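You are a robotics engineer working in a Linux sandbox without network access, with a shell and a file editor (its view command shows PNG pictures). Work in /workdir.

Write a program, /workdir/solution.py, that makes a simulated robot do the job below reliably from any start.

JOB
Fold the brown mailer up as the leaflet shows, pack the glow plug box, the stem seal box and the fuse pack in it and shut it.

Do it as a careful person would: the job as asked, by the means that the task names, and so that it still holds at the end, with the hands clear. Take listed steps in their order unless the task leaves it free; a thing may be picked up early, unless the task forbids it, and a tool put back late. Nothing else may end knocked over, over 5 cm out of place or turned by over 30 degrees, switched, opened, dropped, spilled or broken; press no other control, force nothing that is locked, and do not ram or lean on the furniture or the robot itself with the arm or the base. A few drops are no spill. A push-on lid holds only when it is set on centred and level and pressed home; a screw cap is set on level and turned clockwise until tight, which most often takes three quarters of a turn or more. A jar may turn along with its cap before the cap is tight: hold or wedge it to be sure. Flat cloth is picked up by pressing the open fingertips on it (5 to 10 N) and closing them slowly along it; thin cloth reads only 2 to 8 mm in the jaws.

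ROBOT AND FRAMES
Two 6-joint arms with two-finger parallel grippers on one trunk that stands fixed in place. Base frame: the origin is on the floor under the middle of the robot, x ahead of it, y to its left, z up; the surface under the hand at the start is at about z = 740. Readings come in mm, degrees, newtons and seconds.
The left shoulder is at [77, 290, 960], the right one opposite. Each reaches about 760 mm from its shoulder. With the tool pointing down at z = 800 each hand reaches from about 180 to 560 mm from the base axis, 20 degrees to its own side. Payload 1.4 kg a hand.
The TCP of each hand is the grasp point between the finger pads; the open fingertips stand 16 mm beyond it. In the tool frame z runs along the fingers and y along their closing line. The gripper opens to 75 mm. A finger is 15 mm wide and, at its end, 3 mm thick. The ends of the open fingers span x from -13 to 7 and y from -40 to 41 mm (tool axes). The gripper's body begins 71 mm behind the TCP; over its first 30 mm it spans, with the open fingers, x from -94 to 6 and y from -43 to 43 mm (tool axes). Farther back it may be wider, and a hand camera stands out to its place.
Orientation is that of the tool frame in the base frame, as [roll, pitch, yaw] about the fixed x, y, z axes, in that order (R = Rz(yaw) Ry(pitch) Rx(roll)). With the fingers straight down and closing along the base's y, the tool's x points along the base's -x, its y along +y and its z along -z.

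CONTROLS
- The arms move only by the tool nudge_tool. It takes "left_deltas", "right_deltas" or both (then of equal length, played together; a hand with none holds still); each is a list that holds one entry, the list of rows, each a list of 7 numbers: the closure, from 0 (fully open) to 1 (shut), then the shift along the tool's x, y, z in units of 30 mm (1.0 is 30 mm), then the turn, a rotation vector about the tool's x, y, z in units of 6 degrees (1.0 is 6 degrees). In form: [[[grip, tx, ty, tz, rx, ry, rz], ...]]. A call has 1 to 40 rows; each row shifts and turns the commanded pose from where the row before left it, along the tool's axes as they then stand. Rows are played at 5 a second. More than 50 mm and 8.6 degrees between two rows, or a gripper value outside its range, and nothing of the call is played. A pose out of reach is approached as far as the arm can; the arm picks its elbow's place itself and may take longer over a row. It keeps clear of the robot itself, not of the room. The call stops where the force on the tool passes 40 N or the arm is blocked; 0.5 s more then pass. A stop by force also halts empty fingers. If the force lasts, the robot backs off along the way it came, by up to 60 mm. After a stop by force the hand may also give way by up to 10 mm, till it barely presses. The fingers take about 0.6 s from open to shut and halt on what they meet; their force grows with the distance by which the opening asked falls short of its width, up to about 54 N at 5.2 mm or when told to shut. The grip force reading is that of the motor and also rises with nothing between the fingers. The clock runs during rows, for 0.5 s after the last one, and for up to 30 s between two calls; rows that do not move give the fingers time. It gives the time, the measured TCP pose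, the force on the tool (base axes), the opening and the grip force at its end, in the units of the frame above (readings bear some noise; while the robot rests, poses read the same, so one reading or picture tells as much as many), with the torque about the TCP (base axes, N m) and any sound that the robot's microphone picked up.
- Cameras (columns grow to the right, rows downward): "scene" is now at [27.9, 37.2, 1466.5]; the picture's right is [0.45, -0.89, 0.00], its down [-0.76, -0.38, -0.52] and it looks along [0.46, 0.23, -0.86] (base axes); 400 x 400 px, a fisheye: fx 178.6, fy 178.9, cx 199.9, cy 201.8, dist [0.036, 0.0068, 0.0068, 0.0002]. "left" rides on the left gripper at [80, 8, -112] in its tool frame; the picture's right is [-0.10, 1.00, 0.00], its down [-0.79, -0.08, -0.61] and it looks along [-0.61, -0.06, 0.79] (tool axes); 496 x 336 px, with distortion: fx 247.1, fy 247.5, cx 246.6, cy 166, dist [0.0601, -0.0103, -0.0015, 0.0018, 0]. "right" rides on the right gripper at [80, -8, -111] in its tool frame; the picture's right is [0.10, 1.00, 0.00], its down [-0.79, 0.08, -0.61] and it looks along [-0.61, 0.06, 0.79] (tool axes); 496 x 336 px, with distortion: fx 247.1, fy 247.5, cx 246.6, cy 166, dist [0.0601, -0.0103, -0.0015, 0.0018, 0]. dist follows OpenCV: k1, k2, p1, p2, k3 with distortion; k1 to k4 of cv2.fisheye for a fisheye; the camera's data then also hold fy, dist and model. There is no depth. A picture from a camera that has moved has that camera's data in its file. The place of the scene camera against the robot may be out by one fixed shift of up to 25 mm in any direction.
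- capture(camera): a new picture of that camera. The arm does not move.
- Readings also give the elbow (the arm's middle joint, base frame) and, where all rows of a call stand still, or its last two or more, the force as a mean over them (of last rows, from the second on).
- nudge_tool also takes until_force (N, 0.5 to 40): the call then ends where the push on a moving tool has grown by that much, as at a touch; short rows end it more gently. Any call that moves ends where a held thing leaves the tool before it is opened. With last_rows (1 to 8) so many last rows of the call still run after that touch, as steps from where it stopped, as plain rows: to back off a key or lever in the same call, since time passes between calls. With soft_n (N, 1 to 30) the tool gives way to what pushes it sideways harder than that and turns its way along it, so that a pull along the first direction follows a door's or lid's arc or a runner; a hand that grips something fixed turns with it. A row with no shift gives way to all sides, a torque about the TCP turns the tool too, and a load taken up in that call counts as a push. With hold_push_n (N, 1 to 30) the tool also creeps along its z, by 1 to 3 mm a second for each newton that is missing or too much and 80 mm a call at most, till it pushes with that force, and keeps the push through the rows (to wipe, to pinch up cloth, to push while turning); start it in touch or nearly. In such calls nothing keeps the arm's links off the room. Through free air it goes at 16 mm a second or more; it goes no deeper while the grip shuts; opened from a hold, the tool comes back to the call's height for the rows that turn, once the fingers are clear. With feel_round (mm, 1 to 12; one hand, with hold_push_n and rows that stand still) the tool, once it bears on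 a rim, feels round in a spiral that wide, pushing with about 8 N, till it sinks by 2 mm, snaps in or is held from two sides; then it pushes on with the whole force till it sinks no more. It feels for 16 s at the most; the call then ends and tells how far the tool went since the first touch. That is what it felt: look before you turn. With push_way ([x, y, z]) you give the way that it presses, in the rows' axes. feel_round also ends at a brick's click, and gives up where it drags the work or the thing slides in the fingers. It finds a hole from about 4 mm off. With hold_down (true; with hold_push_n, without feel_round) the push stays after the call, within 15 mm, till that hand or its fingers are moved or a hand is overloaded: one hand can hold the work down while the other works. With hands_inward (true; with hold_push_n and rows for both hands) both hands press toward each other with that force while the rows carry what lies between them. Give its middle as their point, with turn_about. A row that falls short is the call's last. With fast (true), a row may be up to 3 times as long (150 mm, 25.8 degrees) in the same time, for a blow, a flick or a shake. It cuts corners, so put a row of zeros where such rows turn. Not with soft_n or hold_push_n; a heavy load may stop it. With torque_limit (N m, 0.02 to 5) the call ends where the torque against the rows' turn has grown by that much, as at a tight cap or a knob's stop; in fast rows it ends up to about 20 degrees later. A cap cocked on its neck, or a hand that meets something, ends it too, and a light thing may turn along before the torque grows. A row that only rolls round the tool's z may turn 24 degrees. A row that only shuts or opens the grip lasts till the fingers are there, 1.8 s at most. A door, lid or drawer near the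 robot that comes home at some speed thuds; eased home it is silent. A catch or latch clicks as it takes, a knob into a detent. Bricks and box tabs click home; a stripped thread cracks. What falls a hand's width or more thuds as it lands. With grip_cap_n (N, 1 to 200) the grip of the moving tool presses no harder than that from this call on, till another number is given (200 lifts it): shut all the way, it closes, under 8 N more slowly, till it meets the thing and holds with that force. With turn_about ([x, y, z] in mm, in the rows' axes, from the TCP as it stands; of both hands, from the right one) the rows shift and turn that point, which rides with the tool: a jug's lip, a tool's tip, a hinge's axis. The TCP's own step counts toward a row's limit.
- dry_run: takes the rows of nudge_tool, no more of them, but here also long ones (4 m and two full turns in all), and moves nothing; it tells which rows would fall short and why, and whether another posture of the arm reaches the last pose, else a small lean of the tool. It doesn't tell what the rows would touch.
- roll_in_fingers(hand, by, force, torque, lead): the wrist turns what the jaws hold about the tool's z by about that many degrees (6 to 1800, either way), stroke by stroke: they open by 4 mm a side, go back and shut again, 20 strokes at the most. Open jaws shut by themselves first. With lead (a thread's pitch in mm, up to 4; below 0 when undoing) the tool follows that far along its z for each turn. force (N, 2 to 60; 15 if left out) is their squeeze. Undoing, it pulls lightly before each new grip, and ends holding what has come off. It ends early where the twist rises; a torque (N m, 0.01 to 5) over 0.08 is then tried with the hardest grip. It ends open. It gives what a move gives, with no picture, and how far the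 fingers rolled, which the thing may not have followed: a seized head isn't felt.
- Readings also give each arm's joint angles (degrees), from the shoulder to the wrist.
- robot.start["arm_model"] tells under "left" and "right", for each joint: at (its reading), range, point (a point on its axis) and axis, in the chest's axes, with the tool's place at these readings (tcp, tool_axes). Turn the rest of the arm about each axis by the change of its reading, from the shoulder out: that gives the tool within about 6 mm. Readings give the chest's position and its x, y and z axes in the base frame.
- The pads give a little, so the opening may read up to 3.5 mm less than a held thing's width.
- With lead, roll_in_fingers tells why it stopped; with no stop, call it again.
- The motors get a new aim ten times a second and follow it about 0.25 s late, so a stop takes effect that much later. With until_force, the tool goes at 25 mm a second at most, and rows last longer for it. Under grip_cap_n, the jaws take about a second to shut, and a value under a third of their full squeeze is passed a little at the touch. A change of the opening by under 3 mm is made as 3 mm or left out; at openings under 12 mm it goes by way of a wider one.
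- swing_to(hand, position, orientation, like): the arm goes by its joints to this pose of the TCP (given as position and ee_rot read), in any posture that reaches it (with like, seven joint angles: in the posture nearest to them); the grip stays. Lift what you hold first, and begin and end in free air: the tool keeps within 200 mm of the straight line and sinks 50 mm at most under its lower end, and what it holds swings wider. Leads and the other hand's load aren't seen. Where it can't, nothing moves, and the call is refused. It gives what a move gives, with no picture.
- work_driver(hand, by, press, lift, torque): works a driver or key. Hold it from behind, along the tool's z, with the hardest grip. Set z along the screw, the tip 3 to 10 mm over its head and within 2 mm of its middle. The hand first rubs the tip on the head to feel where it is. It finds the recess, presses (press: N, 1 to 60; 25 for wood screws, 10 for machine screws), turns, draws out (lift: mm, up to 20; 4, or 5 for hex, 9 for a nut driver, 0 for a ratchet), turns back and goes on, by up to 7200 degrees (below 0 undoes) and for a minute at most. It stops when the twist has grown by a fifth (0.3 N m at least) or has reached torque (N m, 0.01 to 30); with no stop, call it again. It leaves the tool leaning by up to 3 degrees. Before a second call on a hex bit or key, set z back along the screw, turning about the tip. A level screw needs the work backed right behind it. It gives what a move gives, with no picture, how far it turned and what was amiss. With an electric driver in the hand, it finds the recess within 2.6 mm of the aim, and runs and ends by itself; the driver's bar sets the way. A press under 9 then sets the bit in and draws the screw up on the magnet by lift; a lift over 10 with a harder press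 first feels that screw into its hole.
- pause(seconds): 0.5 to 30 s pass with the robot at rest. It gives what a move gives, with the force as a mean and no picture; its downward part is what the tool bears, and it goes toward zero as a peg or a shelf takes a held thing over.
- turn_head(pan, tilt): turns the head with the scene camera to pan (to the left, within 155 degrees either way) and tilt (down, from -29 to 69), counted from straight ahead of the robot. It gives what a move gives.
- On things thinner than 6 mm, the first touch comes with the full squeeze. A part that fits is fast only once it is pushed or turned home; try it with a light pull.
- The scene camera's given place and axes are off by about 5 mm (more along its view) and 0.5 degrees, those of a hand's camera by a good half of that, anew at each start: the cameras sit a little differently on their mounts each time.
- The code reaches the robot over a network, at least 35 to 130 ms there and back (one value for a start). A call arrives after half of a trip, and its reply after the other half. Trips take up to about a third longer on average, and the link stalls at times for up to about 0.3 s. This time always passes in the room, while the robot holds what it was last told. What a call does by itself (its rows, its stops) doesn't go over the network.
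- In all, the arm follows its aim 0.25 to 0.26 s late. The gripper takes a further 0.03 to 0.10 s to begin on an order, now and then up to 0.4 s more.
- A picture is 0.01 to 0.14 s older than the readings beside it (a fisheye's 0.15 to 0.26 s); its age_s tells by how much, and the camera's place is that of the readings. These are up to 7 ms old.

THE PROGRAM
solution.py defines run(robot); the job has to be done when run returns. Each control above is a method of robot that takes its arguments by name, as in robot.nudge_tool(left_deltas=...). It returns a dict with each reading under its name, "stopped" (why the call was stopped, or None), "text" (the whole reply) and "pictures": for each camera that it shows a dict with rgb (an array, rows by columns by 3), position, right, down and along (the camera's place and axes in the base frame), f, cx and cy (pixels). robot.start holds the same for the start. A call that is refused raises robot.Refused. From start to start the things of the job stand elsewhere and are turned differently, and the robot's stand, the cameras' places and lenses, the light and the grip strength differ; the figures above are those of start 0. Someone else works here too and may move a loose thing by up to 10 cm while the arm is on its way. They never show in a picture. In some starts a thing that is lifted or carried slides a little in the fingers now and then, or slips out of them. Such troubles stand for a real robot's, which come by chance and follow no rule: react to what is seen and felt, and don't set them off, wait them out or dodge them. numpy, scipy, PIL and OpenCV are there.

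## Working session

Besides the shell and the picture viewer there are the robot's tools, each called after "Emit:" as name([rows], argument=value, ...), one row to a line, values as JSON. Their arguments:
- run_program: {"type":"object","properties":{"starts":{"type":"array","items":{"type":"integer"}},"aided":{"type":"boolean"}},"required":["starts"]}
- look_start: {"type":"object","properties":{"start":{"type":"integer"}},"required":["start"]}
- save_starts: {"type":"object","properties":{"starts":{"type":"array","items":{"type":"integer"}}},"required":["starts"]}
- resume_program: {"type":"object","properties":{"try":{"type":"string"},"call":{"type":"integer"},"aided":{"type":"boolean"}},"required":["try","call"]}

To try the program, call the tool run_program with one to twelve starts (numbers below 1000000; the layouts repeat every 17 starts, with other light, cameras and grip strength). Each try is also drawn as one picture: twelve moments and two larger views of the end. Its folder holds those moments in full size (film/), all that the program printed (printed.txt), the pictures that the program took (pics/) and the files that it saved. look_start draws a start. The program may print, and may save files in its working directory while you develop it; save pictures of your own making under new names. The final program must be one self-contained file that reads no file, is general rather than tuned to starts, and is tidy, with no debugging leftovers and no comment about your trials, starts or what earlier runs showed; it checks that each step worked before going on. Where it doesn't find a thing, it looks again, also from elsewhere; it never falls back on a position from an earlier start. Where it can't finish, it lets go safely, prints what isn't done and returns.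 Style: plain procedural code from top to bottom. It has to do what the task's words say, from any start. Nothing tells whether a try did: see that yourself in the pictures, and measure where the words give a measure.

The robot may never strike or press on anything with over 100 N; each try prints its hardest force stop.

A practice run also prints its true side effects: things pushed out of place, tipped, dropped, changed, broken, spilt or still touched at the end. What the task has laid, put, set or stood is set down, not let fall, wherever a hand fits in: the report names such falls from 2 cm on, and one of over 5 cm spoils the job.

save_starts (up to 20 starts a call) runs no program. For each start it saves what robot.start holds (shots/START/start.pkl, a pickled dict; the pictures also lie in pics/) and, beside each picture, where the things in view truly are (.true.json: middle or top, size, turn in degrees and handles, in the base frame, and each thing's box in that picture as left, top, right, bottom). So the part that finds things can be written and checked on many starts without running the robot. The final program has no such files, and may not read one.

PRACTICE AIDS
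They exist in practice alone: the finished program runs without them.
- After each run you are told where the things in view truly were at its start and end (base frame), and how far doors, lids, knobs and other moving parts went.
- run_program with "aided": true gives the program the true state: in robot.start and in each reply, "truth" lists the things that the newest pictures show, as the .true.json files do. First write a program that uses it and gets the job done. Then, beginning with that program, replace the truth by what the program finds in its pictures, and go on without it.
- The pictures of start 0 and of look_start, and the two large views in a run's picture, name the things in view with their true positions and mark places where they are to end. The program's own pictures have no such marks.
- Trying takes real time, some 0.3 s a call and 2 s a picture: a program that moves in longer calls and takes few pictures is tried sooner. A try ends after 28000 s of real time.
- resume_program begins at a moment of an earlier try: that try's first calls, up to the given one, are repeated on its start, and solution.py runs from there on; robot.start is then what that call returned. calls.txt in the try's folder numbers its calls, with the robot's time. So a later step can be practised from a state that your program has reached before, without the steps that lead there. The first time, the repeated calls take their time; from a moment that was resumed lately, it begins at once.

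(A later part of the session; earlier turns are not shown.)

```bash
cd /workdir && cat src/30_steps.py src/35_carry.py src/37_room.py
```

```text
# ---------------------------------------------------------------- getting ready

WORKPLACE = vec(356, 0, -103)


def in_room(tip, tool, opening):
    """A waypoint given in the robot's base frame."""
    return vec(*tip), tool, opening, np.zeros(3)


def parked(side):
    return in_room((230, 480 * side * -1, 960), aim(-Z, (1, -0.6 * side, 0)), 75)


def turn_head(pan=0, tilt=60):
    now["reading"] = now["robot"].turn_head(pan=pan, tilt=tilt)


def look_around():
    """Views of the table, one after the other: from the head, from the head turned aside, from the hands."""
    yield take_view(0)
    for pan, tilt in [(0, 66), (30, 56), (-30, 56)]:
        turn_head(pan, tilt)
        view = take_view(0)
        turn_head()
        yield view
    for side in HANDS:
        for tip, lean in [((350, -side * 380, 930), -0.12), ((480, -side * 340, 940), 0.15)]:
            travel({side: in_room(tip, aim((lean, 0, -1), X), 75)})
            view = take_view(side)
            travel({side: parked(side)})
            yield view


def search(find, what):
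    for view in look_around():
        found = find(view)
        if found is not None:
            return found
    raise GiveUp(f"the {what} is not to be seen")


def begin(robot):
    now.update(robot=robot, reading=robot.start, arm_model=robot.start["arm_model"],
               chest=vec(*robot.start["chest position"]), calibration=FIRST_GUESS, doubt=FIRST_DOUBT,
               box=WORKPLACE.copy(), folds={}, goal={}, command={}, clicks=0)
    for side in HANDS:
        take_stock(side)


def survey_views(side):
    """Pictures of the blank from one hand in many postures."""
    views, flip = [], vec(1, -side, 1)
    for tip, pointing, slant in [
        ((330, 220, 120), (0, 0, -1), (1, -0.8, 0)),
        ((480, 190, 80), (0, 0, -1), (0, -1, 0)),
        ((540, 150, 130), (0.4, -0.6, -0.6), (-0.3, -1, 0)),
        ((430, 170, 100), (0, -0.7, -0.7), (1, 0, 0)),
        ((330, 130, 100), (0.3, -0.7, -0.6), (1, 0.3, 0)),
        ((300, 100, 70), (0, 0, -1), (1, 0, 0)),
        ((350, 20, 90), (0, -0.2, -1), (0.3, -1, 0)),
        ((430, 20, 70), (0.4, -0.1, -1), (1, 0, 0)),
    ]:
        move({side: in_room(flip * tip + TABLE * Z, aim(flip * pointing, flip * slant), 75)}, step=40, rest=2)
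        views.append(take_view(side))
    move({side: parked(side)}, step=45)
    return views


def survey():
    """Calibrate arms and cameras on the flat blank, which has to lie still meanwhile."""
    for _ in range(3):
        views = [locate({})]
        first = now["box"].copy()
        for side in HANDS:
            views += survey_views(side)
        locate({})
        if np.abs(now["box"] - first).max() < 3 and calibrate(views):
            return
        note("RETRY survey")  #dev
        now["box"] = search(find_blank, "flat mailer")
    raise GiveUp("the flat mailer could not be measured")


# ---------------------------------------------------------------- carrying cartons

GENTLE = 11.0
# Each carton's place in the box frame (X, Y, turn), the level that it rests on, and the hand's tilt and lean there.
BERTHS = {"stem seal box": ((-26, 0, 90), 3, 30, 0), "fuse pack": ((37, 0, 90), 3, 30, 0),
          "glow plug box": ((6, 7, 0), 20, 15, 14)}


def where_is(name):
    return search(lambda view: find_carton(view, name), name)


def hand_for(place):
    return -1 if place[1] > 0 else 1


def at_carton(place, grip, height, opening, back=0.0):
    """A waypoint with the fingers astride a carton. A grip is a tilt and a lean of the hand."""
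    tilt, lean = grip
    heading = rot(place[2] * Z)
    tool = heading @ rot(lean * X) @ rot(-tilt * Y) @ aim(-Z, X)
    return in_room(vec(place[0], place[1], TABLE + height) + heading @ (4 * X) - back * tool[:, 2], tool, opening)


def grip_room(side, place, grip):
    return min(joint_room(side, at_carton(place, grip, height, 0, back)) for height, back in [(5, 0), (15, 70), (110, 40)])


def handier_way(side, place, grip):
    """A carton's place, counted half a turn round if the hand reaches it more easily so."""
    return max((place, place + 180 * Z), key=lambda way: grip_room(side, way, grip))


def hard_to_pack(name, place):
    side, grip = hand_for(place), (BERTHS[name][2], 0)
    return grip_room(side, handier_way(side, place, grip), grip) < 7


def holds(side, name):
    return abs(opening_of(side) - CARTONS[name][1]) < 5


def pick_up(side, name, place, grip):
    """Look at a carton from close by, take it by its long sides and lift it. Tells whether it is held."""
    travel({side: at_carton(place, grip, 110, 75, 40)})
    move({side: at_carton(place, grip, 15, 75, 70)}, step=20, rest=2)
    place, explained, covered = fit_carton(take_view(side), name, place, (-10, 0, 10))
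    note("carton", name, place, round(explained, 2), round(covered, 2), (truth(name) or {}).get("centre"), (truth(name) or {}).get("yaw"))  #dev
    if explained > 0.15 and covered > 0.8:
        width, slope = CARTONS[name][1], abs(sin(grip[1]))
        move({side: [at_carton(place, grip, 40, 75, 10), at_carton(place, grip, 15 + 38 * slope, 75)]}, step=12, rest=1)
        bear_down(side, 8, 24)
        level = tip_of(side)[2] - 38 * slope
        if level < 11:
            move({side: at_carton(place, grip, level + 2.5 + width / 2 * slope, width + 10)}, rest=2)
            set_jaws(side, 0, 6, grip_cap_n=GENTLE)
            move({side: shifted(side, 14 * Z)}, step=7, rest=1)
            note("held", opening_of(side), level)  #dev
            if holds(side, name):
                return True
            move({side: shifted(side, -14 * Z)}, step=7)
            set_jaws(side, 75, grip_cap_n=200)
    move({side: shifted(side, 70 * Z)}, step=20)
    return False


def set_down(side, name, place, grip, level, way):
    """Carry the held carton along waypoints to a place and set it down there, unless it is lost on the way."""
    for waypoint in way:
        if holds(side, name):
            move({side: waypoint}, step=20, turn=6, rest=1)
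    if holds(side, name):
        move({side: at_carton(place, grip, level + 18 + 20 * abs(sin(grip[1])), 0)}, step=12, rest=1)
        bear_down(side, 8, 26)
        note("set", tip_of(side), opening_of(side), truth(name))  #dev
    set_jaws(side, CARTONS[name][1] + 10, 4, grip_cap_n=200)
    move({side: shifted(side, max(10, 115 - tip_of(side)[2]) * Z)}, step=20)


def turning_way(side, place, grip, height):
    """Waypoints that take the held carton level to a place, turning it the way that the wrist allows."""
    tip, tool, _, _ = now["goal"][side]
    last_tip, last_tool, _, _ = at_carton(place, grip, height, 0)
    turn = turn_of(last_tool @ tool.T)[2]
    ways = [[in_room((*(tip + share * (last_tip - tip))[:2], last_tip[2]), rot(share * whole * Z) @ tool, 0)
             for share in (0, 0.25, 0.5, 0.75, 1)] for whole in (turn, turn - np.copysign(360, turn))]
    return max(ways, key=lambda way: min(joint_room(side, waypoint) for waypoint in way))


# ---------------------------------------------------------------- making room and placing the blank

# The strips of the table over which the mailer and the hands pass low: least x, greatest x, half width.
BUSY = [(230, 560, 280), (340, 430, 375), (230, 700, 185)]


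def bare_table(view, cartons):
    """The cells of the table on which nothing stands but the blank and the cartons."""
    warm, purple, light = (on_table(view, channel) for channel in colours(view["picture"]))
    blank = footprint(BLANK, now["box"])
    known = grown(blank, 20) | grown(np.any([carton_cells(*carton) for carton in cartons.items()], 0), 32)
    ring = grown(known, 30) & ~known & (GROUND[..., 0] > 300)
    tint = np.hypot(warm - np.median(warm[ring]), purple - np.median(purple[ring]))
    slope = np.hypot(*np.gradient(cv2.GaussianBlur(np.log(light + 1), (0, 0), 1)))
    smooth = grown(grown(known | (slope < 0.035) & (tint < 0.06), -40), 40)
    patches = cv2.connectedComponents(np.uint8(smooth))[1]
    return patches == np.median(patches[blank])


def plan_route(bare):
    """Places and turns that lead the blank to the workplace, clear of what stands on the table."""
    x, y = GROUND[..., 0], GROUND[..., 1]
    blocked = ~bare & ((x > 330) | (np.abs(y) > 400)) | (x < 150)
    coarse, turns = np.s_[84:140:5, 100:251:5], WORKPLACE[2] + np.arange(0, 360, 10)
    places = GROUND[coarse][..., :2]
    aside = np.linalg.norm(places - WORKPLACE[:2], axis=-1)
    tolls = np.dstack([1 + aside / 300 + 3000 * share_under(blocked, BLANK, turn, 20)[coarse] for turn in turns])
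    costs = np.full(tolls.shape, np.inf)
    costs[(*np.unravel_index(aside.argmin(), aside.shape), 0)] = 0
    for _ in range(80):
        costs = np.minimum(costs, minimum_filter(costs, 3, mode=["nearest", "nearest", "wrap"]) + tolls)

    def cost(cell):
        inside = 0 <= cell[0] < costs.shape[0] and 0 <= cell[1] < costs.shape[1]
        return costs[cell[0], cell[1], cell[2] % len(turns)] if inside else np.inf

    cell = np.int32(np.round(np.r_[np.clip((now["box"][:2] - places[0, 0]) / 20, 0, vec(*aside.shape) - 1),
                                   (now["box"][2] - turns[0]) / 10]))
    cells = [cell]
    while cost(cells[-1]) > 0:
        cells.append(min((cells[-1] + way - 1 for way in np.ndindex(3, 3, 3)), key=cost))
    route = np.array(cells) * (20, 20, 10) + (*places[0, 0], turns[0])
    whole_turns = route[-1, 2] - WORKPLACE[2]
    now["box"][2] -= whole_turns
    return route - whole_turns * Z


def free_spots(name, side, cartons, forbidden):
    """Places on a hand's side where a carton has room round it for the fingers, the handiest first."""
    length, width = CARTONS[name][:2]
    others = np.any([carton_cells(*carton) for carton in cartons.items() if carton[0] != name], 0)
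    spots = []
    for turn in (0, -30, 30, -60, 60, 90):
        free = share_under(forbidden, [oblong(length, width)], turn, 12) < 0.002
        free &= share_under(others, [oblong(length + 50, 150)], turn) < 0.002
        free &= (-side * GROUND[..., 1] > 0) & (np.abs(GROUND[..., 1]) < 480) & (GROUND[..., 0] > 280)
        spots += [vec(x, y, turn) for x, y, _ in GROUND[::5, ::5][free[::5, ::5]]]
    return sorted(spots, key=lambda spot: np.hypot(spot[0] - 470, 1.5 * (abs(spot[1]) - 380)) + abs(spot[2]))


def park(name, cartons, forbidden):
    """Carry a carton to a free spot from which it can be packed. Tells whether there was such a spot."""
    place, side = cartons[name], hand_for(cartons[name])
    rooms = {(tilt, lean): grip_room(side, handier_way(side, place, (tilt, lean)), (tilt, lean))
             for tilt in (-12, 0, 15, 30, 45, 55) for lean in (0, -6, 6, -11, 11)}
    grips = sorted((grip for grip in rooms if rooms[grip] > 3),
                   key=lambda grip: abs(grip[1]) / 2 + abs(grip[0] - 25) / 15 - min(rooms[grip], 16))
    spots = free_spots(name, side, cartons, forbidden)[:150]
    for margin, grip in [(margin, grip) for margin in (10, 3) for grip in grips[:3]]:
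        for spot in spots:
            nearby = [spot + margin * vec(*off) for off in [(2, -side, 0.8), (-1.5, 0, -0.8)]]
            if grip_room(side, spot, grip) > margin and all(
                    grip_room(side, near, (BERTHS[name][2], 0)) > margin for near in nearby):
                note("park", name, place, spot, grip, round(rooms[grip]))  #dev
                if pick_up(side, name, handier_way(side, place, grip), grip):
                    set_down(side, name, spot, grip, 0, turning_way(side, spot, grip, 45))
                travel({side: parked(side)})
                return True
    return False


def make_room(names):
    """Move the cartons that lie in the way or awkward to reach. Returns the blank's route to the workplace."""
    for _ in range(9):
        cartons = {name: where_is(name) for name in names}
        bare = bare_table(locate({}), cartons)
        route = plan_route(bare)
        busy = grown(np.any([footprint(BLANK, place) for place in [now["box"], *route]], 0), 12)
        for nearest, farthest, half_width in BUSY:
            busy |= (GROUND[..., 0] > nearest) & (GROUND[..., 0] < farthest) & (np.abs(GROUND[..., 1]) < half_width)
        DEV["plan"] = cartons, bare, route, busy  #dev
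        for name, place in sorted(cartons.items(), key=lambda carton: -abs(carton[1][1])):
            in_the_way = (busy & carton_cells(name, place)).sum() > 3
            if (in_the_way or hard_to_pack(name, place)) and park(name, cartons, busy | ~bare):
                break
        else:
            return route
    raise GiveUp("the cartons could not be moved out of the way")


def drag_spots(middle):
    """For each hand a point in the box frame at which to press on the mailer."""
    if now["folds"]:
        return {side: vec(side * 215, 0, 3) for side in HANDS}
    cells, spots = GROUND[grown(footprint(BLANK, middle), -24)], {}
    for side in HANDS:
        nearest = cells[np.linalg.norm((cells[:, :2] - (385, 0.7 * middle[1] - side * 125)) * (1, 2), axis=1).argmin()]
        spots[side] = vec(*(nearest - middle)[:2], 3) @ rot(middle[2] * Z)
    return spots


def drag_stroke(target):
    """Press a fingertip of each hand on the mailer and slide it to another place and turn."""
    first = now["box"].copy()
    spots = drag_spots((first + target) / 2)

    def pressed(side, box, height, push):
        tip = vec(box[0], box[1], TABLE + height) + rot(box[2] * Z) @ spots[side]
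        pointing = (np.interp(tip[0], (400, 520), (0.1, 0.45)), np.interp(side * tip[1], (-50, 100), (0.15, 0.4)) * side, -1)
        return tip, aim(pointing, X), 0, vec(*push)

    move({side: [pressed(side, first, 60, (0, 0, 0)), pressed(side, first, 10, (0, 0, 0))] for side in HANDS}, step=40)
    stations, heights = [first, first, *np.linspace(first, target, 6)], {side: 0.0 for side in HANDS}
    for a, b in zip(stations, stations[1:]):
        ways = {side: pressed(side, b, 0, Z)[0] - pressed(side, a, 0, Z)[0] for side in HANDS}
        move({side: pressed(side, b, heights[side], 5 * way / (np.linalg.norm(way) + 0.1) - 10 * Z)
              for side, way in ways.items()}, step=8, rest=1)
        for side in HANDS:
            heights[side] -= np.clip((12 + push_of(side)[2]) / 5, -3, 3)
    move({side: [pressed(side, target, 0, (0, 0, -3)), pressed(side, target, 60, (0, 0, 0)), parked(side)]
          for side in HANDS}, step=40, rest=2)
    now["box"] = target.copy()
    locate({})


def slide_mailer(route):
    """Drag the mailer along places and turns, stroke by stroke, till it is at the last of them."""
    def strokes_to(place):
        miss = place - now["box"]
        return max(np.hypot(*miss[:2]) / 115, abs(miss[2]) / 33, 1e-6)

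    for _ in range(16):
        miss = route[-1] - now["box"]
        if np.hypot(*miss[:2]) < 12 and abs(miss[2]) < 3:
            return
        while len(route) > 1 and strokes_to(route[1]) <= max(1, strokes_to(route[0])):
            route = route[1:]
        drag_stroke(now["box"] + (route[0] - now["box"]) / max(1, strokes_to(route[0])))
    raise GiveUp("the mailer could not be slid to where the hands can fold it")


def lay_blank_ready():
    """Find the blank, clear the cartons out of its way and slide it to where both hands can work on it."""
    turn_head()
    move({side: parked(side) for side in HANDS}, step=45, rest=2)
    now["box"] = search(find_blank, "flat mailer")
    survey()
    slide_mailer(make_room(CARTONS))
    survey()
```

```bash
cd /workdir && cat src/40_walls.py src/50_sides.py
```

```text
# ---------------------------------------------------------------- front and back wall

FRONT_AT_REST = 74


def finger(point, toward, tool, opening, push=(0, 0, 0)):
    """A waypoint that puts one finger's tip at a point: the finger that lies toward a direction."""
    across = tool[:, 1] * np.sign(tool[:, 1] @ toward)
    return pose(point - across * opening / 2, tool, opening, push)


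def leaning(side, lean, slant=Y):
    """Tool axes for fingers that point down and by so many degrees inward from their own side."""
    return aim((-side * sin(lean), 0, -cos(lean)), slant)


def backed_off(side, distance, opening=None):
    """The hand's last waypoint, drawn back along the fingers."""
    tip, tool, last_opening, _ = now["goal"][side]
    return tip - distance * tool[:, 2], tool, last_opening if opening is None else opening, np.zeros(3)


def peel_ear(side, y, lean):
    """Lift a flat ear by friction on its edge while the other hand holds the blank."""
    out, length, opening, tool = side * X, 57, 30, leaning(side, lean)
    edge, spot, holder = vec(side * 157, y, 0), vec(-side * 10, y, 0), leaning(-side, 20)
    move({side: finger(edge + 8 * out + 45 * Z, out, tool, opening), -side: pose(spot + 45 * Z, holder, 0)})
    move({side: finger(edge + 8 * out + 5 * Z, out, tool, opening), -side: pose(spot + 8 * Z, holder, 0)},
         step=15, rest=1)
    move({side: finger(edge + 8 * out, out, tool, opening), -side: pose(spot + 3 * Z, holder, 0, 3 * out - 17 * Z)},
         step=3, rest=1)
    bear_down(side, 9, 12)
    outer_finger = np.sign(tool[:, 1] @ out) * opening / 2 * Y
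    edge[2] = tip_of(side, outer_finger)[2]
    move({side: [finger(edge + 8 * out, out, tool, opening, -3 * Z),
                 finger(edge, out, tool, opening, -10 * out - 3.5 * Z)]}, step=2, rest=1)
    note("edge", edge, tip_of(side, outer_finger))  #dev
    hinge = vec(tip_of(side, outer_finger)[0], y, edge[2]) - length * out
    sweep = [hinge + length * (out * cos(angle) + Z * sin(angle)) for angle in range(0, 49, 4)]
    move({side: [finger(point, out, tool, opening, -10 * out) for point in sweep]}, step=4, rest=2)
    move({side: [finger(sweep[-1] + 4 * out + 4 * Z, out, tool, opening),
                 finger(sweep[-1] + 35 * out + 10 * Z, out, tool, opening)]}, step=8)


def ear_grip(side, wall, wall_angle, ear_angle, skew, slant, radius=30):
    """Fingertip place and tool axes for pinching an ear, at these angles of the wall and the ear."""
    way = 1 if wall == "back" else -1
    axes, shift = panel_frames({wall: wall_angle, (wall + " ear", side): ear_angle})[wall + " ear", side]
    tool = aim(axes @ (-side * cos(skew), -way * sin(skew), 0), axes @ Y * way * slant)
    return axes @ (side * (99.8 + radius), way * 112, 1.5) + shift, tool


def pinch_lifted_ear(side, wall, skew, slant):
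    """Slide one finger under an ear that stands ajar and pinch it."""
    out, opening = side * X, 56
    tip, tool = ear_grip(side, wall, 0, 45, skew, slant)
    steep = ear_grip(side, wall, 0, 45, 21, slant)[1]
    under = tool[:, 1] * np.sign(tool[:, 1] @ out)
    move({side: [finger(vec(side * x, tip[1], z), out, steep, opening) for x, z in [(195, 35), (178, 15), (166, 13)]]},
         step=12, turn=6, rest=1)
    low = 9 + np.clip(lag_of(side)[2], -4, 4)
    move({side: [finger(vec(side * x, tip[1], low), out, steep, opening) for x in (162, 140)]}, step=6)
    move({side: [finger(tip + 6 * under, out, steep, 30), finger(tip + 3 * under, out, steep, 12), pose(tip, tool, 12)]},
         step=5, turn=5)
    set_jaws(side, 0, 4)
    return has_card(side)


def swing_wall(side, wall, stations, skew, slant, radius=30):
    """Turn a wall by its pinched ear. Each station gives the wall's angle, the ear's and the mailer's place."""
    path = []
    for a, b in zip(stations, stations[1:]):
        for wall_angle, ear_angle, *place in np.linspace(a, b, 5)[1:]:
            now["box"] = vec(*place)
            path.append(pose(*ear_grip(side, wall, wall_angle, ear_angle, skew, slant, radius), 0))
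    move({side: path}, step=12, turn=4, rest=2)
    now["folds"].update({wall: wall_angle - 6, (wall + " ear", side): ear_angle})
    if not has_card(side):
        raise GiveUp(f"the {wall} wall slipped out of the fingers")


def withdraw(side, by):
    """Move a hand clear of the mailer, then to its parking place."""
    move({side: shifted(side, by)}, step=20)
    travel({side: parked(side)})


def let_go(side):
    move({side: backed_off(side, 0, 36)}, rest=3)
    move({side: shifted(side, (side * 60, 0, 10))}, step=20)
    withdraw(side, (side * 40, -30, 50))


def take_flat_ear(wall, place, skew, slant):
    """Slide the mailer to a place, peel a wall's right ear off the table and pinch it."""
    for lean in (10, 13, 8, 11, 15):
        slide_mailer([place])
        peel_ear(1, 97 if wall == "back" else -97, lean)
        if pinch_lifted_ear(1, wall, skew, slant):
            withdraw(-1, (-45, 0, 70))
            return
        note("RETRY peel")  #dev
        set_jaws(1, 30)
        withdraw(1, (50, 0, 40))
        withdraw(-1, (-45, 0, 70))
        locate({})
    raise GiveUp(f"the {wall} wall could not be lifted")


def hand_over_back_wall():
    """Take the half raised back wall by its left ear too, and let go of the right one."""
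    for _ in range(3):
        measure([take_view(0)], {"back": 10, ("back ear", 1): 10})
        tip, tool = ear_grip(-1, "back", now["folds"]["back"], 0, 52, -1, 24)
        travel({-1: pose(tip + vec(-90, 0, 40), tool, 40)})
        measure([take_view(0), take_view(-1)], {"back": 5, ("back ear", 1): 5}, (5, 5, 2), (12, 8, 5, 4, 3))
        tip, tool = ear_grip(-1, "back", now["folds"]["back"], 0, 52, -1, 24)
        move({-1: [pose(tip - 55 * X, tool, 40), pose(tip, tool, 40)]}, step=12, rest=1)
        set_jaws(-1, 0, 4)
        if has_card(-1):
            set_jaws(1, 36)
            move({1: backed_off(1, 60)}, step=20)
            travel({1: parked(1)})
            return
        note("RETRY handover")  #dev
        let_go(-1)
    raise GiveUp("the back wall could not be handed over")


def fold_back_wall():
    """Raise the back wall and hold it overbent for a while, so that it stays nearly upright."""
    take_flat_ear("back", WORKPLACE, 21, 1)
    first, middle, last = now["box"].copy(), vec(370, 0, -87), vec(400, 0, -86)
    swing_wall(1, "back", [(0, 45, *first), (40, 42, *(first + middle) / 2), (78, 38, *middle)], 21, 1)
    hand_over_back_wall()
    first = now["box"].copy()
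    swing_wall(-1, "back", [(now["folds"]["back"], 0, *first), (105, 0, *(first + last) / 2), (136, 0, *last)], 52, -1, 24)
    wait(20)
    swing_wall(-1, "back", [(136, 0, *last), (105, 0, *last), (82, 0, *last)], 52, -1, 24)
    let_go(-1)
    locate({"back": 10, ("back ear", 1): 15})
    if now["folds"]["back"] < 50:
        raise GiveUp("the back wall does not stay up")


def fold_front_wall():
    """Raise the front wall in the same way."""
    take_flat_ear("front", vec(470, 0, -79), 39, -1)
    first, last = now["box"].copy(), vec(370, 0, -90)
    swing_wall(1, "front", [(0, 45, *first), (30, 36, *first), (65, 14, *(first + last) / 2), (100, 0, *last),
                            (131, -6, *last)], 39, -1)
    wait(20)
    swing_wall(1, "front", [(131, -6, *last), (105, 0, *last), (80, 3, *last)], 39, -1)
    let_go(1)
    now["folds"]["front"] = FRONT_AT_REST
    if sticks_out(locate({"back": 5}), {"front": 25}) > 0.6:
        raise GiveUp("the front wall does not stay up")


# ---------------------------------------------------------------- ears and side walls

NEAR_PLACE, FAR_PLACE = vec(375, 0, -90), vec(414, 8, -93)


def front_grip(side, angle, along, lean, clear=0.0):
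    """Fingertip place and tool axes for pinching the front wall's top edge on one side of its middle."""
    axes, shift = panel_frames({"front": angle})["front"]
    tool = aim(axes @ (-side * sin(lean), cos(lean), 0), -side * X)
    return axes @ (side * along, -114, 1.5) + shift - clear * tool[:, 2], tool


def view_from_side(side):
    """A picture of the mailer from a hand that stands beside it."""
    travel({side: pose((side * 235, 0, 130), leaning(side, 8, -side * X + 0.15 * -Y), 75)})
    return take_view(side)


def view_from_above(side, along):
    """A picture of the mailer from a hand high over one of its sides; the hand is parked again after it."""
    travel({side: pose((side * 170, along, 200), leaning(side, 20, -side * X), 75)})
    view = take_view(side)
    travel({side: parked(side)})
    return view


def look_closely(doubts):
    """Measure the mailer's place, and the folds in doubts, from the head and from both sides."""
    measure([locate({})] + [view_from_side(side) for side in HANDS], doubts, (8, 8, 3), (18, 12, 8, 5, 4, 3))


def release_front(side):
    move({side: backed_off(side, 0, 46)}, rest=3)
    move({side: backed_off(side, 50)}, step=15)
    withdraw(side, (side * 60, 0, 60))
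    now["folds"]["front"] = 88 if ("inner", 1) in now["folds"] else FRONT_AT_REST


def hold_front(side, place, along=70, lean=28):
    """Pinch the front wall, set it upright and slide the mailer to a place. That grip holds the whole mailer."""
    for off in (0, -12, 10):
        angle = now["folds"]["front"] + off
        tip, tool = front_grip(side, angle, along, lean, 45)
        travel({side: pose(tip + vec(side * 80, 0, 70), tool, 50)})
        move({side: [pose(tip, tool, 50), pose(*front_grip(side, angle, along, lean), 50)]}, step=12, rest=1)
        set_jaws(side, 0, 4)
        if has_card(side):
            now["box"], now["folds"]["front"] = place.copy(), 88
            move({side: pose(*front_grip(side, 90, along, lean), 0)}, step=8, turn=3, rest=2)
            measure([take_view(0)], {"back": 5}, (6, 6, 2), (12, 8, 5, 4, 3))
            return
        note("RETRY hold")  #dev
        release_front(side)
        locate({"back": 5})
    raise GiveUp("the front wall could not be held")


def ear_pusher(side, wall, angle, wall_angle):
    """A waypoint with the shut fingers against the outside of an ear that stands at this angle."""
    way = 1 if wall == "back" else -1
    tip = on_panel((wall + " ear", side), (side * 145, way * 91.5, -4.5), {wall: wall_angle, (wall + " ear", side): angle})
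    if wall == "front":
        return pose(tip, leaning(side, 36, -side * X), 0)
    swing = np.interp(angle, (20, 90, 150), (4, 30, 46))
    tail = cos(swing) * side * X - sin(swing) * Y
    return pose(tip, aim(-sin(47) * tail - cos(47) * Z, cos(swing) * Y + sin(swing) * side * X), 0)


def fold_ear(side, wall):
    """Sweep an ear inward, far enough that it springs back to square."""
    upright = now["folds"][wall]
    outside, yielded, seen_from = (-24, upright, 60) if wall == "front" else (-34, upright - 8, -70)
    start = ear_pusher(side, wall, outside, upright)
    for _ in range(3):
        travel({side: beside(start, (side * 110, -10, 70))})
        move({side: [beside(start, (side * 45, 0, 10)), start]}, step=20)
        move({side: [ear_pusher(side, wall, angle, upright) for angle in range(-10, 100, 12)]}, step=6, rest=1)
        move({side: [ear_pusher(side, wall, angle, yielded) for angle in range(114, 175, 12)]}, step=6, rest=3)
        move({side: [ear_pusher(side, wall, angle, upright) for angle in range(150, 50, -15)]}, step=10)
        now["folds"][wall + " ear", side] = 84
        move({side: shifted(side, (side * 80, 0, 50))}, step=20)
        if sticks_out(view_from_above(side, seen_from), {(wall + " ear", side): 15}) < 0.5:
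            return
        note("RETRY ear")  #dev
    raise GiveUp(f"an ear of the {wall} wall could not be folded in")


def side_tool(side, lean):
    """Tool axes that shut across a side wall, lean out to that side, and keep clear of the lid."""
    axes = rot(-side * lean * -Y) @ rot(22 * X)
    return aim(axes @ -Z, axes @ Y)


def inner_wall_point(side, outer, curl, depth=44):
    """A point on the outside of the inner side wall, when the side is raised and curled so far."""
    return on_panel(("inner", side), (side * (183 + depth), -8, 0),
                    {("outer", side): outer, ("top", side): curl / 2, ("inner", side): curl / 2})


def scoop_side(side):
    """Tilt the mailer by the held front wall and get a finger under the side that hangs free."""
    low, held = side_tool(side, 58), now["goal"][-side]
    tilted = held[0] + 15 * Z, rot(box_frame()[1] @ (-5 * side * Y)) @ held[1], *held[2:]
    travel({side: pose((side * 290, -8, 90), low, 0)})
    move({side: pose((side * 275, -8, 16), low, 0), -side: tilted}, step=20, rest=2)
    move({side: pose((side * 225, -8, 16), low, 0)}, step=12)
    move({side: pose(inner_wall_point(side, 15, 10), low, 0), -side: held}, step=8)


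def raise_side(side):
    """Bend a side up to the ears, so that it stays half raised."""
    path = [pose(inner_wall_point(side, outer, 10), side_tool(side, lean), 0)
            for outer, lean in [(30, 58), (45, 56), (60, 54), (75, 52), (90, 52)]]
    move({side: path + path[-2::-1]}, step=10)
    now["folds"]["outer", side] = 40
    move({side: shifted(side, (side * 50, 0, 0))}, step=20)
    withdraw(side, (side * 20, 0, 70))


def start_side(side, *hold):
    """Get a side off the table and half raised. The other hand is left holding the front wall."""
    for _ in range(4):
        hold_front(-side, *hold)
        scoop_side(side)
        raise_side(side)
        flat = sticks_out(view_from_above(side, 0), {("outer", side): 0})
        note("flat", flat)  #dev
        if flat < 0.5 and has_card(-side):
            return
        note("RETRY scoop")  #dev
        release_front(-side)
        now["folds"]["outer", side] = 0 if flat >= 0.5 else 40
        locate({"back": 10})
    raise GiveUp(f"the {HANDS[side]} side could not be raised")


def ear_clamp(side, back, height=0.0, push=(0, 0, 0), roll=0.0):
    """A waypoint with the open fingers' slanted sides across the top edges of both ears of a side."""
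    tool = rot(-roll * X) @ aim((-side * cos(40), 0, -sin(40)), -Z)
    edge = on_panel(("back ear", side), (side * 123, 130.7, 1.5), {"back": back, ("back ear", side): 88})
    return pose(edge - rot(-roll * X) @ (40 * Y) + height * Z + tool @ (18, 0, 18), tool, 75, push)


def clamp_ears(side):
    """Draw the back wall upright by its ear and keep both walls so by pressing on their ears."""
    back = now["folds"]["back"]
    above = ear_clamp(side, back, 30, roll=4)
    travel({side: beside(above, (side * 90, -20, 50))})
    move({side: [above, ear_clamp(side, back, 8, roll=4)]}, step=15, rest=1)
    move({side: ear_clamp(side, back, 0, (0, -6, -11), 4)}, step=3, rest=1)
    move({side: [ear_clamp(side, angle, 0, (0, -4, -12), 4) for angle in np.linspace(back, 94, 6)]}, step=4, rest=1)
    wanted, angle = tip_of(side)[1] + 8.5, 89
    for _ in range(5):
        move({side: ear_clamp(side, angle, 0, -12 * Z, 4)}, step=3, rest=1)
        short = wanted - tip_of(side)[1]
        if short < 1:
            break
        angle -= short / 1.5
    move({side: ear_clamp(side, angle, 0, -12 * Z)}, step=3, rest=1)
    now["folds"]["back"] = 88


def cupped(side, curl, height):
    """A waypoint with one fingertip on the curled inner wall and the other near or against the outer wall."""
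    gap, push = np.interp(curl, (45, 100), (9, 0)), np.interp(curl, (75, 105), (0, 2))
    inner, outer = inner_wall_point(side, 90, curl, 42), vec(side * (104.5 + gap), -8, height)
    span = inner - outer
    lean = np.degrees(np.arctan2(span[2], abs(span[0])))
    return pose((inner + outer) / 2, side_tool(side, lean), np.linalg.norm(span), -side * push * X)


def roll_side(side):
    """Raise a half raised side and roll its inner half over the ears. Tells whether it went without a jam."""
    now["clicks"], low = 0, side_tool(side, 58)
    under = [pose((side * 290, -8, 90), low, 0), pose((side * 280, -8, 28), low, 0), pose((side * 225, -8, 28), low, 0)]
    rising = [finger(inner_wall_point(side, outer, curl), -side * X, side_tool(side, lean), opening)
              for outer, curl, lean, opening in [(25, 17, 58, 0), (40, 24, 58, 0), (55, 30, 55, 12), (70, 30, 52, 32),
                                                 (85, 30, 50, 52), (90, 45, 47, 62)]]
    curling = [cupped(side, curl, height) for curl, height in
               [(60, 55), (75, 52), (90, 50), (105, 47), (120, 43), (135, 38), (150, 33)]]
    travel({side: under[0]})
    move({side: under[1:]}, step=15)
    move({side: rising}, step=8, rest=1)
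    move({side: curling[:3]}, step=4, rest=1)
    if move({side: curling[3:]}, step=4, rest=1) and lag_of(side)[2] > -14:
        now["folds"].update({"front": 88, ("outer", side): 90, ("top", side): 90, ("inner", side): 90})
        return True
    note("RETRY roll")  #dev
    move({side: [curling[0], *rising[:0:-1]]}, step=10)
    withdraw(side, (side * 70, 0, 40))
    return False


def straddle_side(side):
    """Squeeze a rolled side flat, then bring the palm over its top, with the fingers astride it."""
    level, palm, middle = side_tool(side, -2), rot(35 * X) @ aim(-Z, Y), side * 99.7
    move({side: [pose((side * 86, -8, 26), level, 36), pose((side * 85, -8, 12), level, 39)]}, step=4, rest=1)
    move({side: [pose((side * (105 - opening / 2), -8, 12), level, opening) for opening in (33, 27, 21, 15)]}, step=2)
    move({side: pose((middle, -8, 12), level, 0)}, step=3, rest=4)
    if not 4 < opening_of(side) < 13:
        raise GiveUp(f"the {HANDS[side]} side is not between the fingers")
    now["box"][:2] += box_frame()[1][:2, 0] * (tip_of(side)[0] - middle)
    move({side: pose((middle, -8, 12), level, 22)}, rest=2)
    move({side: [pose((middle, -4, 26), level, 22), pose((middle, 18, 31), palm, 22)]}, step=6, turn=4, rest=1)
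    move({side: pose((middle, 16, 19), palm, 15)}, step=6, rest=1)


def pinch_under_palm(side, depth, opening, squeeze=200):
    """Lower the palm on a side till it trails its waypoint by a depth, and pinch the side once."""
    for _ in range(8):
        more = depth + lag_of(side)[2]
        if abs(more) < 0.8 or tip_of(side)[2] < 6:
            break
        move({side: shifted(side, -np.clip(more, -3, 3) * Z)}, rest=1)
    report([side])  #dev
    set_jaws(side, opening, 4 if squeeze > 8 else 9, grip_cap_n=squeeze)
    set_jaws(side, 15, 2, grip_cap_n=200)


def find_slots(side, depths):
    """Pinch a side in several ways under a growing load till its tabs click into their slots."""
    for depth in depths:
        for opening, squeeze in [(8, 200), (0, 7), (9, 200), (0, 200)]:
            if not now["clicks"]:
                pinch_under_palm(side, depth, opening, squeeze)


def seat_tabs(side, release_walls):
    """Get the tabs of a straddled side into their slots, let go with the other hand and press them home."""
    find_slots(side, (3.5, 5, 7, 5, 8))
    release_walls()
    find_slots(side, (5, 8, 10, 7, 10, 10))
    if not now["clicks"]:
        raise GiveUp(f"the tabs of the {HANDS[side]} side do not click in")
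    for depth in (7, 9):
        pinch_under_palm(side, depth, 0)
    move({side: [shifted(side, 8 * Z), shifted(side, 19 * Z, 30)]}, step=5, rest=1)
    move({side: backed_off(side, 75)}, step=15)
    withdraw(side, (side * 80, 0, 30))
    locate({"back": 5})


def fold_ears():
    """Fold in the ears of each side while the other hand holds the front wall."""
    for side in HANDS:
        hold_front(-side, NEAR_PLACE)
        fold_ear(side, "front")
        measure([take_view(0)], {"back": 10})
        fold_ear(side, "back")
        release_front(-side)
        locate({"back": 10})


def release_ears():
    move({-1: [shifted(-1, (-2, -2, 10)), shifted(-1, (-12, -8, 24))]}, step=8)
    withdraw(-1, (-80, -15, 40))


def lock_right_side():
    """Roll the right side in while the left hand keeps both walls upright, and lock it."""
    start_side(1, NEAR_PLACE)
    release_front(-1)
    for _ in range(3):
        locate({"back": 10, ("outer", 1): 10})
        hold_front(1, NEAR_PLACE, 50, 15)
        clamp_ears(-1)
        release_front(1)
        if roll_side(1):
            mark("rolled")  #dev
            set_jaws(-1, 63)
            straddle_side(1)
            set_jaws(-1, 68)
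            return seat_tabs(1, release_ears)
        release_ears()
        now["folds"].update(front=FRONT_AT_REST, back=60)
    raise GiveUp("the right side could not be rolled in")


def lock_left_side():
    start_side(-1, FAR_PLACE, 58, 22)
    if not any(roll_side(-1) for _ in range(3)):
        raise GiveUp("the left side could not be rolled in")
    straddle_side(-1)
    seat_tabs(-1, lambda: release_front(1))


def keep_in_place():
    """Slide the folded mailer back to its place if it has been shifted."""
    locate({})
    miss = now["box"] - FAR_PLACE
    if np.hypot(*miss[:2]) > 25 or abs(miss[2]) > 8:
        note("RETRY place", now["box"])  #dev
        look_closely({})
        travel({-1: parked(-1)})
        hold_front(1, FAR_PLACE, 58, 22)
        release_front(1)
        locate({})
```

```bash
cd /workdir && cat src/60_pack.py src/70_lid.py src/90_run.py src/devhead.py dev/full.py dev/build.py
```

```text
# ---------------------------------------------------------------- packing

def berth_of(name, side):
    """A carton's place in the mailer, turned so that the wrist stays on its own side."""
    x, y, turn = BERTHS[name][0]
    origin, axes = box_frame()
    return vec(*(origin + axes @ (x, y, 0))[:2], now["box"][2] + (turn or 90 + 90 * side))


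def in_mailer(place):
    return np.all(np.abs(to_box(vec(*place[:2], TABLE))[:2]) < (90, 75))


def put_in(name, place):
    """Take a carton from the table and set it down in the mailer. Tells whether it is seen lying there."""
    _, level, tilt, lean = BERTHS[name]
    side, grip = hand_for(place), (tilt, 0)
    berth = berth_of(name, side)
    outside = berth + box_frame()[1] @ (side * 240, -15, 0)
    done = pick_up(side, name, handier_way(side, place, grip), grip)
    if done:
        way, grip = turning_way(side, outside, grip, 45), (tilt, -side * lean)
        way += [at_carton(stop, grip, 108, 0) for stop in (outside, berth)]
        set_down(side, name, berth, grip, level, way)
        done = lies_at(take_view(side), name, berth, level)
        move({side: at_carton(outside, grip, 130, 75)}, step=25)
    travel({side: parked(side)})
    return done


def pack_cartons():
    waiting = list(BERTHS)
    for _ in range(10):
        keep_in_place()
        place = where_is(waiting[0])
        if not in_mailer(place) and hard_to_pack(waiting[0], place):
            make_room(waiting)
            place = where_is(waiting[0])
        if in_mailer(place) or put_in(waiting[0], place):
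            waiting.pop(0)
        else: note("RETRY pack")  #dev
        if not waiting:
            return
    raise GiveUp(f"the {waiting[0]} could not be put in")


# ---------------------------------------------------------------- wings, tuck flap and lid

def edge_tool(side, panel):
    """Tool axes that shut across the lid or the tuck flap and reach it from one side and from its free end."""
    axes = panel_frames(now["folds"])[panel][0]
    return aim(axes @ (-side * cos(34), -sin(34), 0), axes @ -Y)


def edge_grip(side, panel, across, opening, clear=0.0):
    """A waypoint with the fingers astride the lid or the tuck flap, so far from its middle line."""
    tool = edge_tool(side, panel)
    point = on_panel(panel, (side * across, 214 if panel == "lid" else 294, 2), now["folds"])
    return pose(point - clear * tool[:, 2], tool, opening)


def pinch_edge(side, panel, across):
    """Pinch the lid, from over a flat wing, or the tuck flap. Tells whether the card is in the fingers."""
    travel({side: edge_grip(side, panel, 185, 66, 20)})
    move({side: [edge_grip(side, panel, 120, 66, 15), edge_grip(side, panel, across, 66)]}, step=15, rest=1)
    set_jaws(side, 0, 4)
    return has_card(side)


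def leave_edge(side, panel, opening):
    set_jaws(side, opening)
    move({side: [edge_grip(side, panel, 120, opening, 15), edge_grip(side, panel, 185, opening, 20)]}, step=15)


def hold_lid(side, panel, across):
    """Hold the upright lid, and with it the mailer, by its own edge or by the tuck flap's."""
    for _ in range(3):
        if pinch_edge(side, panel, across):
            now["folds"]["lid"] = 7
            move({side: edge_grip(side, panel, across, 0)}, step=5, rest=1)
            return
        note("RETRY lid")  #dev
        leave_edge(side, panel, 66)
        measure([take_view(0), view_from_side(side)], {"lid": 3}, (8, 8, 3))
    raise GiveUp("the lid could not be held")


def wing_pusher(side, angle):
    """A waypoint with the front finger against the outside of a wing that stands at this angle."""
    axes, shift = panel_frames({**now["folds"], ("wing", side): angle})["wing", side]
    tool = rot(-side * np.interp(angle, (0, 100), (9, 0)) * Z) @ edge_tool(side, "lid")
    force = np.interp(angle, (-20, 10, 90, 130), (0, 4, 4, 2))
    return finger(axes @ (side * 134, 214, -3) + shift, -Y, tool, 70, force * axes[:, 2])


def fold_wing(side):
    """Sweep a wing round and pinch it flat for a moment only, after which it springs back to square."""
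    for _ in range(3):
        start = wing_pusher(side, -36)
        travel({side: beside(start, (side * 90, 0, 40))})
        move({side: start}, step=20)
        move({side: [wing_pusher(side, angle) for angle in np.linspace(-10, 130, 10)]}, step=6, rest=1)
        move({side: [edge_grip(side, "lid", 63, opening) for opening in (60, 46, 32, 20)]})
        set_jaws(side, 0)
        folded = 4 < opening_of(side) < 10
        leave_edge(side, "lid", 60)
        if folded:
            now["folds"]["wing", side] = 92
            return
        note("RETRY wing")  #dev
    raise GiveUp("a wing of the lid could not be folded")


def crease_tuck_flap(side):
    """Bend the pinched tuck flap forward and let it go, so that it stays half bent."""
    def bent(*stations):
        path = []
        for now["folds"]["lid"], now["folds"]["tuck"] in stations:
            path.append(edge_grip(side, "tuck", 50, 0)[:3] + (-3 * Z,))
        return path

    move({side: bent(*np.linspace((7, 0), (2, 86), 8))}, step=8, turn=5)
    wait(5)
    move({side: bent(*np.linspace((2, 86), (4, 48), 4))}, step=8, turn=5)
    leave_edge(side, "tuck", 30)
    withdraw(side, (side * 30, 0, 0))
    now["folds"].update(lid=2, tuck=49)


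def fold_lid_flaps():
    """Fold both wings and the tuck flap, each hand in turn holding the lid for the other."""
    now["folds"].update(back=90, lid=0)
    keep_in_place()
    look_closely({"lid": 3})
    now["folds"]["lid"] += 2
    hold_lid(1, "lid", 77)
    fold_wing(-1)
    hold_lid(-1, "tuck", 50)
    leave_edge(1, "lid", 50)
    fold_wing(1)
    withdraw(1, (30, 0, 0))
    crease_tuck_flap(-1)


def lid_cup(lid, tuck, inward=0.0, down=0.0, clear=0.0):
    """A waypoint with one of the right fingertips on the tuck flap and the other on the lid, or over it."""
    folds = {**now["folds"], "lid": lid, "tuck": tuck}
    front = on_panel("tuck", (5, np.interp(lid, (60, 73), (294, 285)), -1), folds)
    rear = on_panel("lid", (5, 232, -1), folds)
    span = rear - front
    forward = max(10, np.degrees(np.arctan2(span[2], span[1])))
    tool = aim((-0.5, sin(forward), -cos(forward)), -X)
    return finger(front - (2.5 + clear) * tool[:, 2], -Y, tool, np.linalg.norm(span), (0, inward, -down))


def lid_presser(lid):
    """A waypoint with the rear one of the right fingertips on top of the lid, near its front edge."""
    point = on_panel("lid", (5, 236, -3), {**now["folds"], "lid": lid})
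    return finger(point, Y, aim((-0.5, sin(15), -cos(15)), -X), 42, -2.5 * Z)


def back_stop(push=0.0, clear=0.0):
    """A waypoint with the left hand's shut fingers against the outside of the back wall."""
    return pose((0, 68 + clear, 42), aim((cos(12), -sin(12), -1), X), 0, -push * Y)


def tuck_in():
    """Bring the lid down and steer the tuck flap inside the front wall, while the left hand backs the mailer.

    Tells whether both hands could keep to their ways; if they can't, the lid is brought no lower.
    """
    lid, tuck = now["folds"]["lid"], now["folds"]["tuck"]
    above = lid_cup(lid, tuck, clear=40)
    travel({1: beside(above, (110, 0, 10))})
    move({1: [above, lid_cup(lid, tuck, clear=20)]}, step=15, rest=1)
    move({1: beside(lid_cup(lid, tuck, clear=4), lag_of(1) * (1, 1, 0))}, step=8, rest=1)
    move({1: [lid_cup(*station) for station in np.linspace((lid, tuck), (46, 63), 7)[1:]]}, step=6, rest=1)
    travel({-1: beside(back_stop(), (-170, 0, 25))})
    move({-1: [beside(back_stop(clear=18), (-120, 0, 10)), back_stop(clear=18), back_stop(clear=3)]}, step=15, rest=1)
    stations = [*np.linspace((46, 66, 0.5, 0), (47, 117, 3, 0), 7), *np.linspace((52, 117, 2.5, 2), (72, 107, 1.5, 3), 5)]
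    while stations and max(np.abs(lag_of(side)).max() for side in HANDS) < 11:
        station = stations.pop(0)
        move({1: lid_cup(*station), -1: back_stop(station[2])}, step=4, rest=1)
    move({1: now["goal"][1] if stations else lid_presser(82), -1: back_stop(clear=15)}, step=4, turn=5)
    move({-1: [shifted(-1, (-120, 0, 10)), shifted(-1, (-170, -15, 25))]}, step=15)
    travel({-1: parked(-1)})
    return not stations


def leave_lid():
    move({1: shifted(1, 30 * Z, 50)}, step=5, rest=2)
    move({1: [shifted(1, (0, -30, 60)), shifted(1, (130, -30, 80))]}, step=20)


def press_lid():
    """Press the lid home. Tells whether it is seen to stay shut."""
    move({1: [lid_presser(86), lid_presser(90)]}, step=4, rest=1)
    bear_down(1, 12, 18)
    set_jaws(1, 42)
    leave_lid()
    now["folds"].update(lid=90, tuck=90)
    view = view_from_above(1, 0)
    note("open", [round(sticks_out(view, {"lid": lid, "tuck": 56}), 2) for lid in (25, 54)])  #dev
    return max(sticks_out(view, {"lid": lid, "tuck": 56}) for lid in (25, 54)) < 0.3


def shut_lid():
    for _ in range(4):
        if not tuck_in():
            leave_lid()
            travel({1: parked(1)})
            now["folds"].update(lid=22, tuck=55)
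        elif press_lid():
            return
        else:
            now["folds"].update(lid=52, tuck=52)
        note("RETRY shut")  #dev
        look_closely({"lid": 10, "tuck": 6})
        travel({-1: parked(-1)})
    raise GiveUp("the lid does not stay shut")


# ---------------------------------------------------------------- the job

STEPS = {
    "lay the flat mailer ready": lay_blank_ready,
    "raise the back wall": fold_back_wall,
    "raise the front wall": fold_front_wall,
    "fold the ears in": fold_ears,
    "lock the right side": lock_right_side,
    "lock the left side": lock_left_side,
    "pack the cartons": pack_cartons,
    "fold the flaps of the lid": fold_lid_flaps,
    "shut the lid": shut_lid,
}


def let_go_safely(side):
    """Set down a carton if the hand has one, open the fingers and draw them clear."""
    take_stock(side)
    if now["goal"][side][2] == 0 and opening_of(side) > 30:
        bear_down(side, 8, 130)
    set_jaws(side, min(opening_of(side) + 20, 75), grip_cap_n=200)
    if tip_of(side)[2] < 200:
        move({side: backed_off(side, 70)}, step=15)
    withdraw(side, (side * 60, 0, 20))


def run(robot):
    begin(robot)
    undone = list(STEPS)
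    try:
        while undone:
            STEPS[undone[0]]()
            undone.pop(0)
        print("The mailer is folded, packed and shut.")
    except (GiveUp, robot.Refused) as reason:
        for side in HANDS:
            with suppress(GiveUp, robot.Refused):
                let_go_safely(side)
        print(f"Stopped: {reason}. Not done: {', '.join(undone)}.")
import pickle as _pk, glob as _gl, sys as _sys
np.set_printoptions(precision=1, suppress=True, linewidth=220)
DEV = {"log": None, "views": [], "marks": {}, "truth": {}}
SHORT = {"front wall": "F", "back wall": "B", "lid": "lid", "tuck flap": "tuck"}
for _s in ("left", "right"):
    for _k, _v in {"front ear": "fe", "back ear": "be", "outer wall": "o", "wall top": "t", "inner wall": "i", "lid wing": "w"}.items():
        SHORT[_s + " " + _k] = _s[0].upper() + _v
def note(*a):
    if DEV["log"] is None: DEV["log"] = open("log.txt", "w")
    print(*a, file=DEV["log"], flush=True)
def truth(name, r=None):
    return next((t for t in (r or now["reading"]).get("truth", []) if t["name"] == name), None)
def parts(r=None, changed=False):
    r = r or now["reading"]; m = truth("brown mailer", r); d = {}
    if m: d["box"] = f"({m['centre'][0]:.0f},{m['centre'][1]:.0f},{m['yaw']:.0f}" + (f" z{m['centre'][2]-741:.0f} t{m['tilt']}" if m["tilt"] or m["centre"][2] > 742 else "") + ")"
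    d.update({SHORT[t['name'][13:]] + "=": f"{t['now']:.0f}".replace("-0", "0") for t in sorted(r.get("truth", []), key=lambda t: t["name"]) if "now" in t})
    old = DEV.setdefault("old", {})
    out = " ".join(k + v for k, v in d.items() if (v != old.get(k, "0") if changed else v != "0"))
    old.update(d)
    return out
def report(paths, bad=False):
    r = now["reading"]; f = _sys._getframe(2)
    name = f.f_code.co_name
    extra = [l.replace("the held thing left the tool; the commanded pose is now the measured one", "LEFT")[:150] for l in r["text"].split("\n") if not l.startswith(("stops so far", "t:", "left_", "right_", "chest", "head", "left joints", "right joints"))]
    if name in DEV.get("quiet", ("travel", "withdraw", "bear_down")) and not extra: return
    if name in ("set_jaws", "travel"): name = f.f_back.f_code.co_name
    s = f"{r['t']:.0f} {name[:10]} "
    for side in paths:
        h = HANDS[side]
        s += f"{h[0]}{tip_of(side).round()} e{(tip_of(side) - to_box(now['goal'][side][0])).round()} F{-(r[h + '_contact_force'] @ box_frame()[1]).round()} o{r[h + '_opening']:.0f} "
    note(s, parts(changed=True), *(["!!"] if extra and "heard" not in extra[0] else []), *extra)
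    if (truth("brown mailer") or {"tilt": 0})["tilt"] > 25: note("!!! FAILED tipped"); raise GiveUp("tipped")
def keep_view(view, reply):
    DEV["views"].append(dict(view, truth=reply.get("truth"), now={k: _pk.loads(_pk.dumps(v)) for k, v in now.items() if k not in ("robot", "reading")}))
    _pk.dump(DEV["views"][-1], open(f"view{len(DEV['views']) - 1:03d}.pkl", "wb"))
def _key(r): return (r["t"], *r["left_position"], *r["right_position"])
def mark(name):
    wait(0.5); now["mark"] = name
    DEV["marks"][_key(now["reading"])] = _pk.dumps({k: v for k, v in now.items() if k not in ("robot", "reading")})
    _pk.dump(DEV["marks"], open("marks.pkl", "wb"))
    parts(changed=True); note("=== MARK", name, "t", now["reading"]["t"], " ".join(k + v for k, v in DEV["old"].items() if k == "box" or abs(float(v)) > 3).replace("box(", "("), "own", now["box"].round())
def resumed(robot):
    k = np.array(_key(robot.start))
    M = [(np.abs(np.array(m) - k).sum(), -i, f, m, d) for i, f in enumerate(sorted(_gl.glob("/workdir/runs/*/marks.pkl"))) for m, d in _pk.load(open(f, "rb")).items()]
    best = min(M, key=lambda m: m[:2])
    note("resumed", best[2][14:], round(best[0], 1))
    now["clicks"] = 0
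    now.update(_pk.loads(best[4]))
    now["robot"], now["reading"] = robot, robot.start
    return now.get("mark")
def need(name, **ranges):
    take_view(0); mark(name); parts(changed=True)
    seen = [SHORT[t['name'][13:]] for t in now["reading"].get("truth", []) if "now" in t]
    for k, (lo, hi) in ranges.items():
        v = DEV.get("old", {}).get(k + "=")
        if v is not None and k in seen and not lo <= float(v) <= hi:
            note("!!! FAILED", name, k, v); raise GiveUp(name)
STAGES=list(zip(["placed","back","front","ears","first side","sides","packed","flaps","shut"],STEPS.values(),
 [{},dict(B=(60,100)),dict(F=(60,100)),dict(Lfe=(75,105),Lbe=(75,105),Rfe=(75,105),Rbe=(75,105)),dict(Ri=(85,95),Ro=(87,93)),dict(Li=(85,95),Lo=(87,93)),{},{},dict(lid=(86,95))]))
def run(robot):
  try:
    if robot.start["t"]>1: todo=STAGES[[s[0] for s in STAGES].index(resumed(robot))+1:]
    else: begin(robot);todo=STAGES
    for name,do,ranges in todo:
        do()
        need(name,**ranges)
        if name==STOP: break
  except GiveUp as e:
    note("!!! GAVE UP",e);take_view(0);mark("gave up")
    for side in HANDS:
        with suppress(GiveUp,robot.Refused): let_go_safely(side)
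"""build.py [final] < extra code : concatenates src/ into solution.py"""
import sys,glob,re
final=len(sys.argv)>1 and sys.argv[1]=='final'
src=[open(f).read() for f in sorted(glob.glob('/workdir/src/[0-9]*.py'))]
if final: text=''.join(l for l in ''.join(src).splitlines(True) if not l.rstrip().endswith('#dev'))
else: text=''.join(src)+'\n'+open('/workdir/src/devhead.py').read()+sys.stdin.read()
compile(text,'solution.py','exec')
open('/workdir/solution.py','w').write(text)
```

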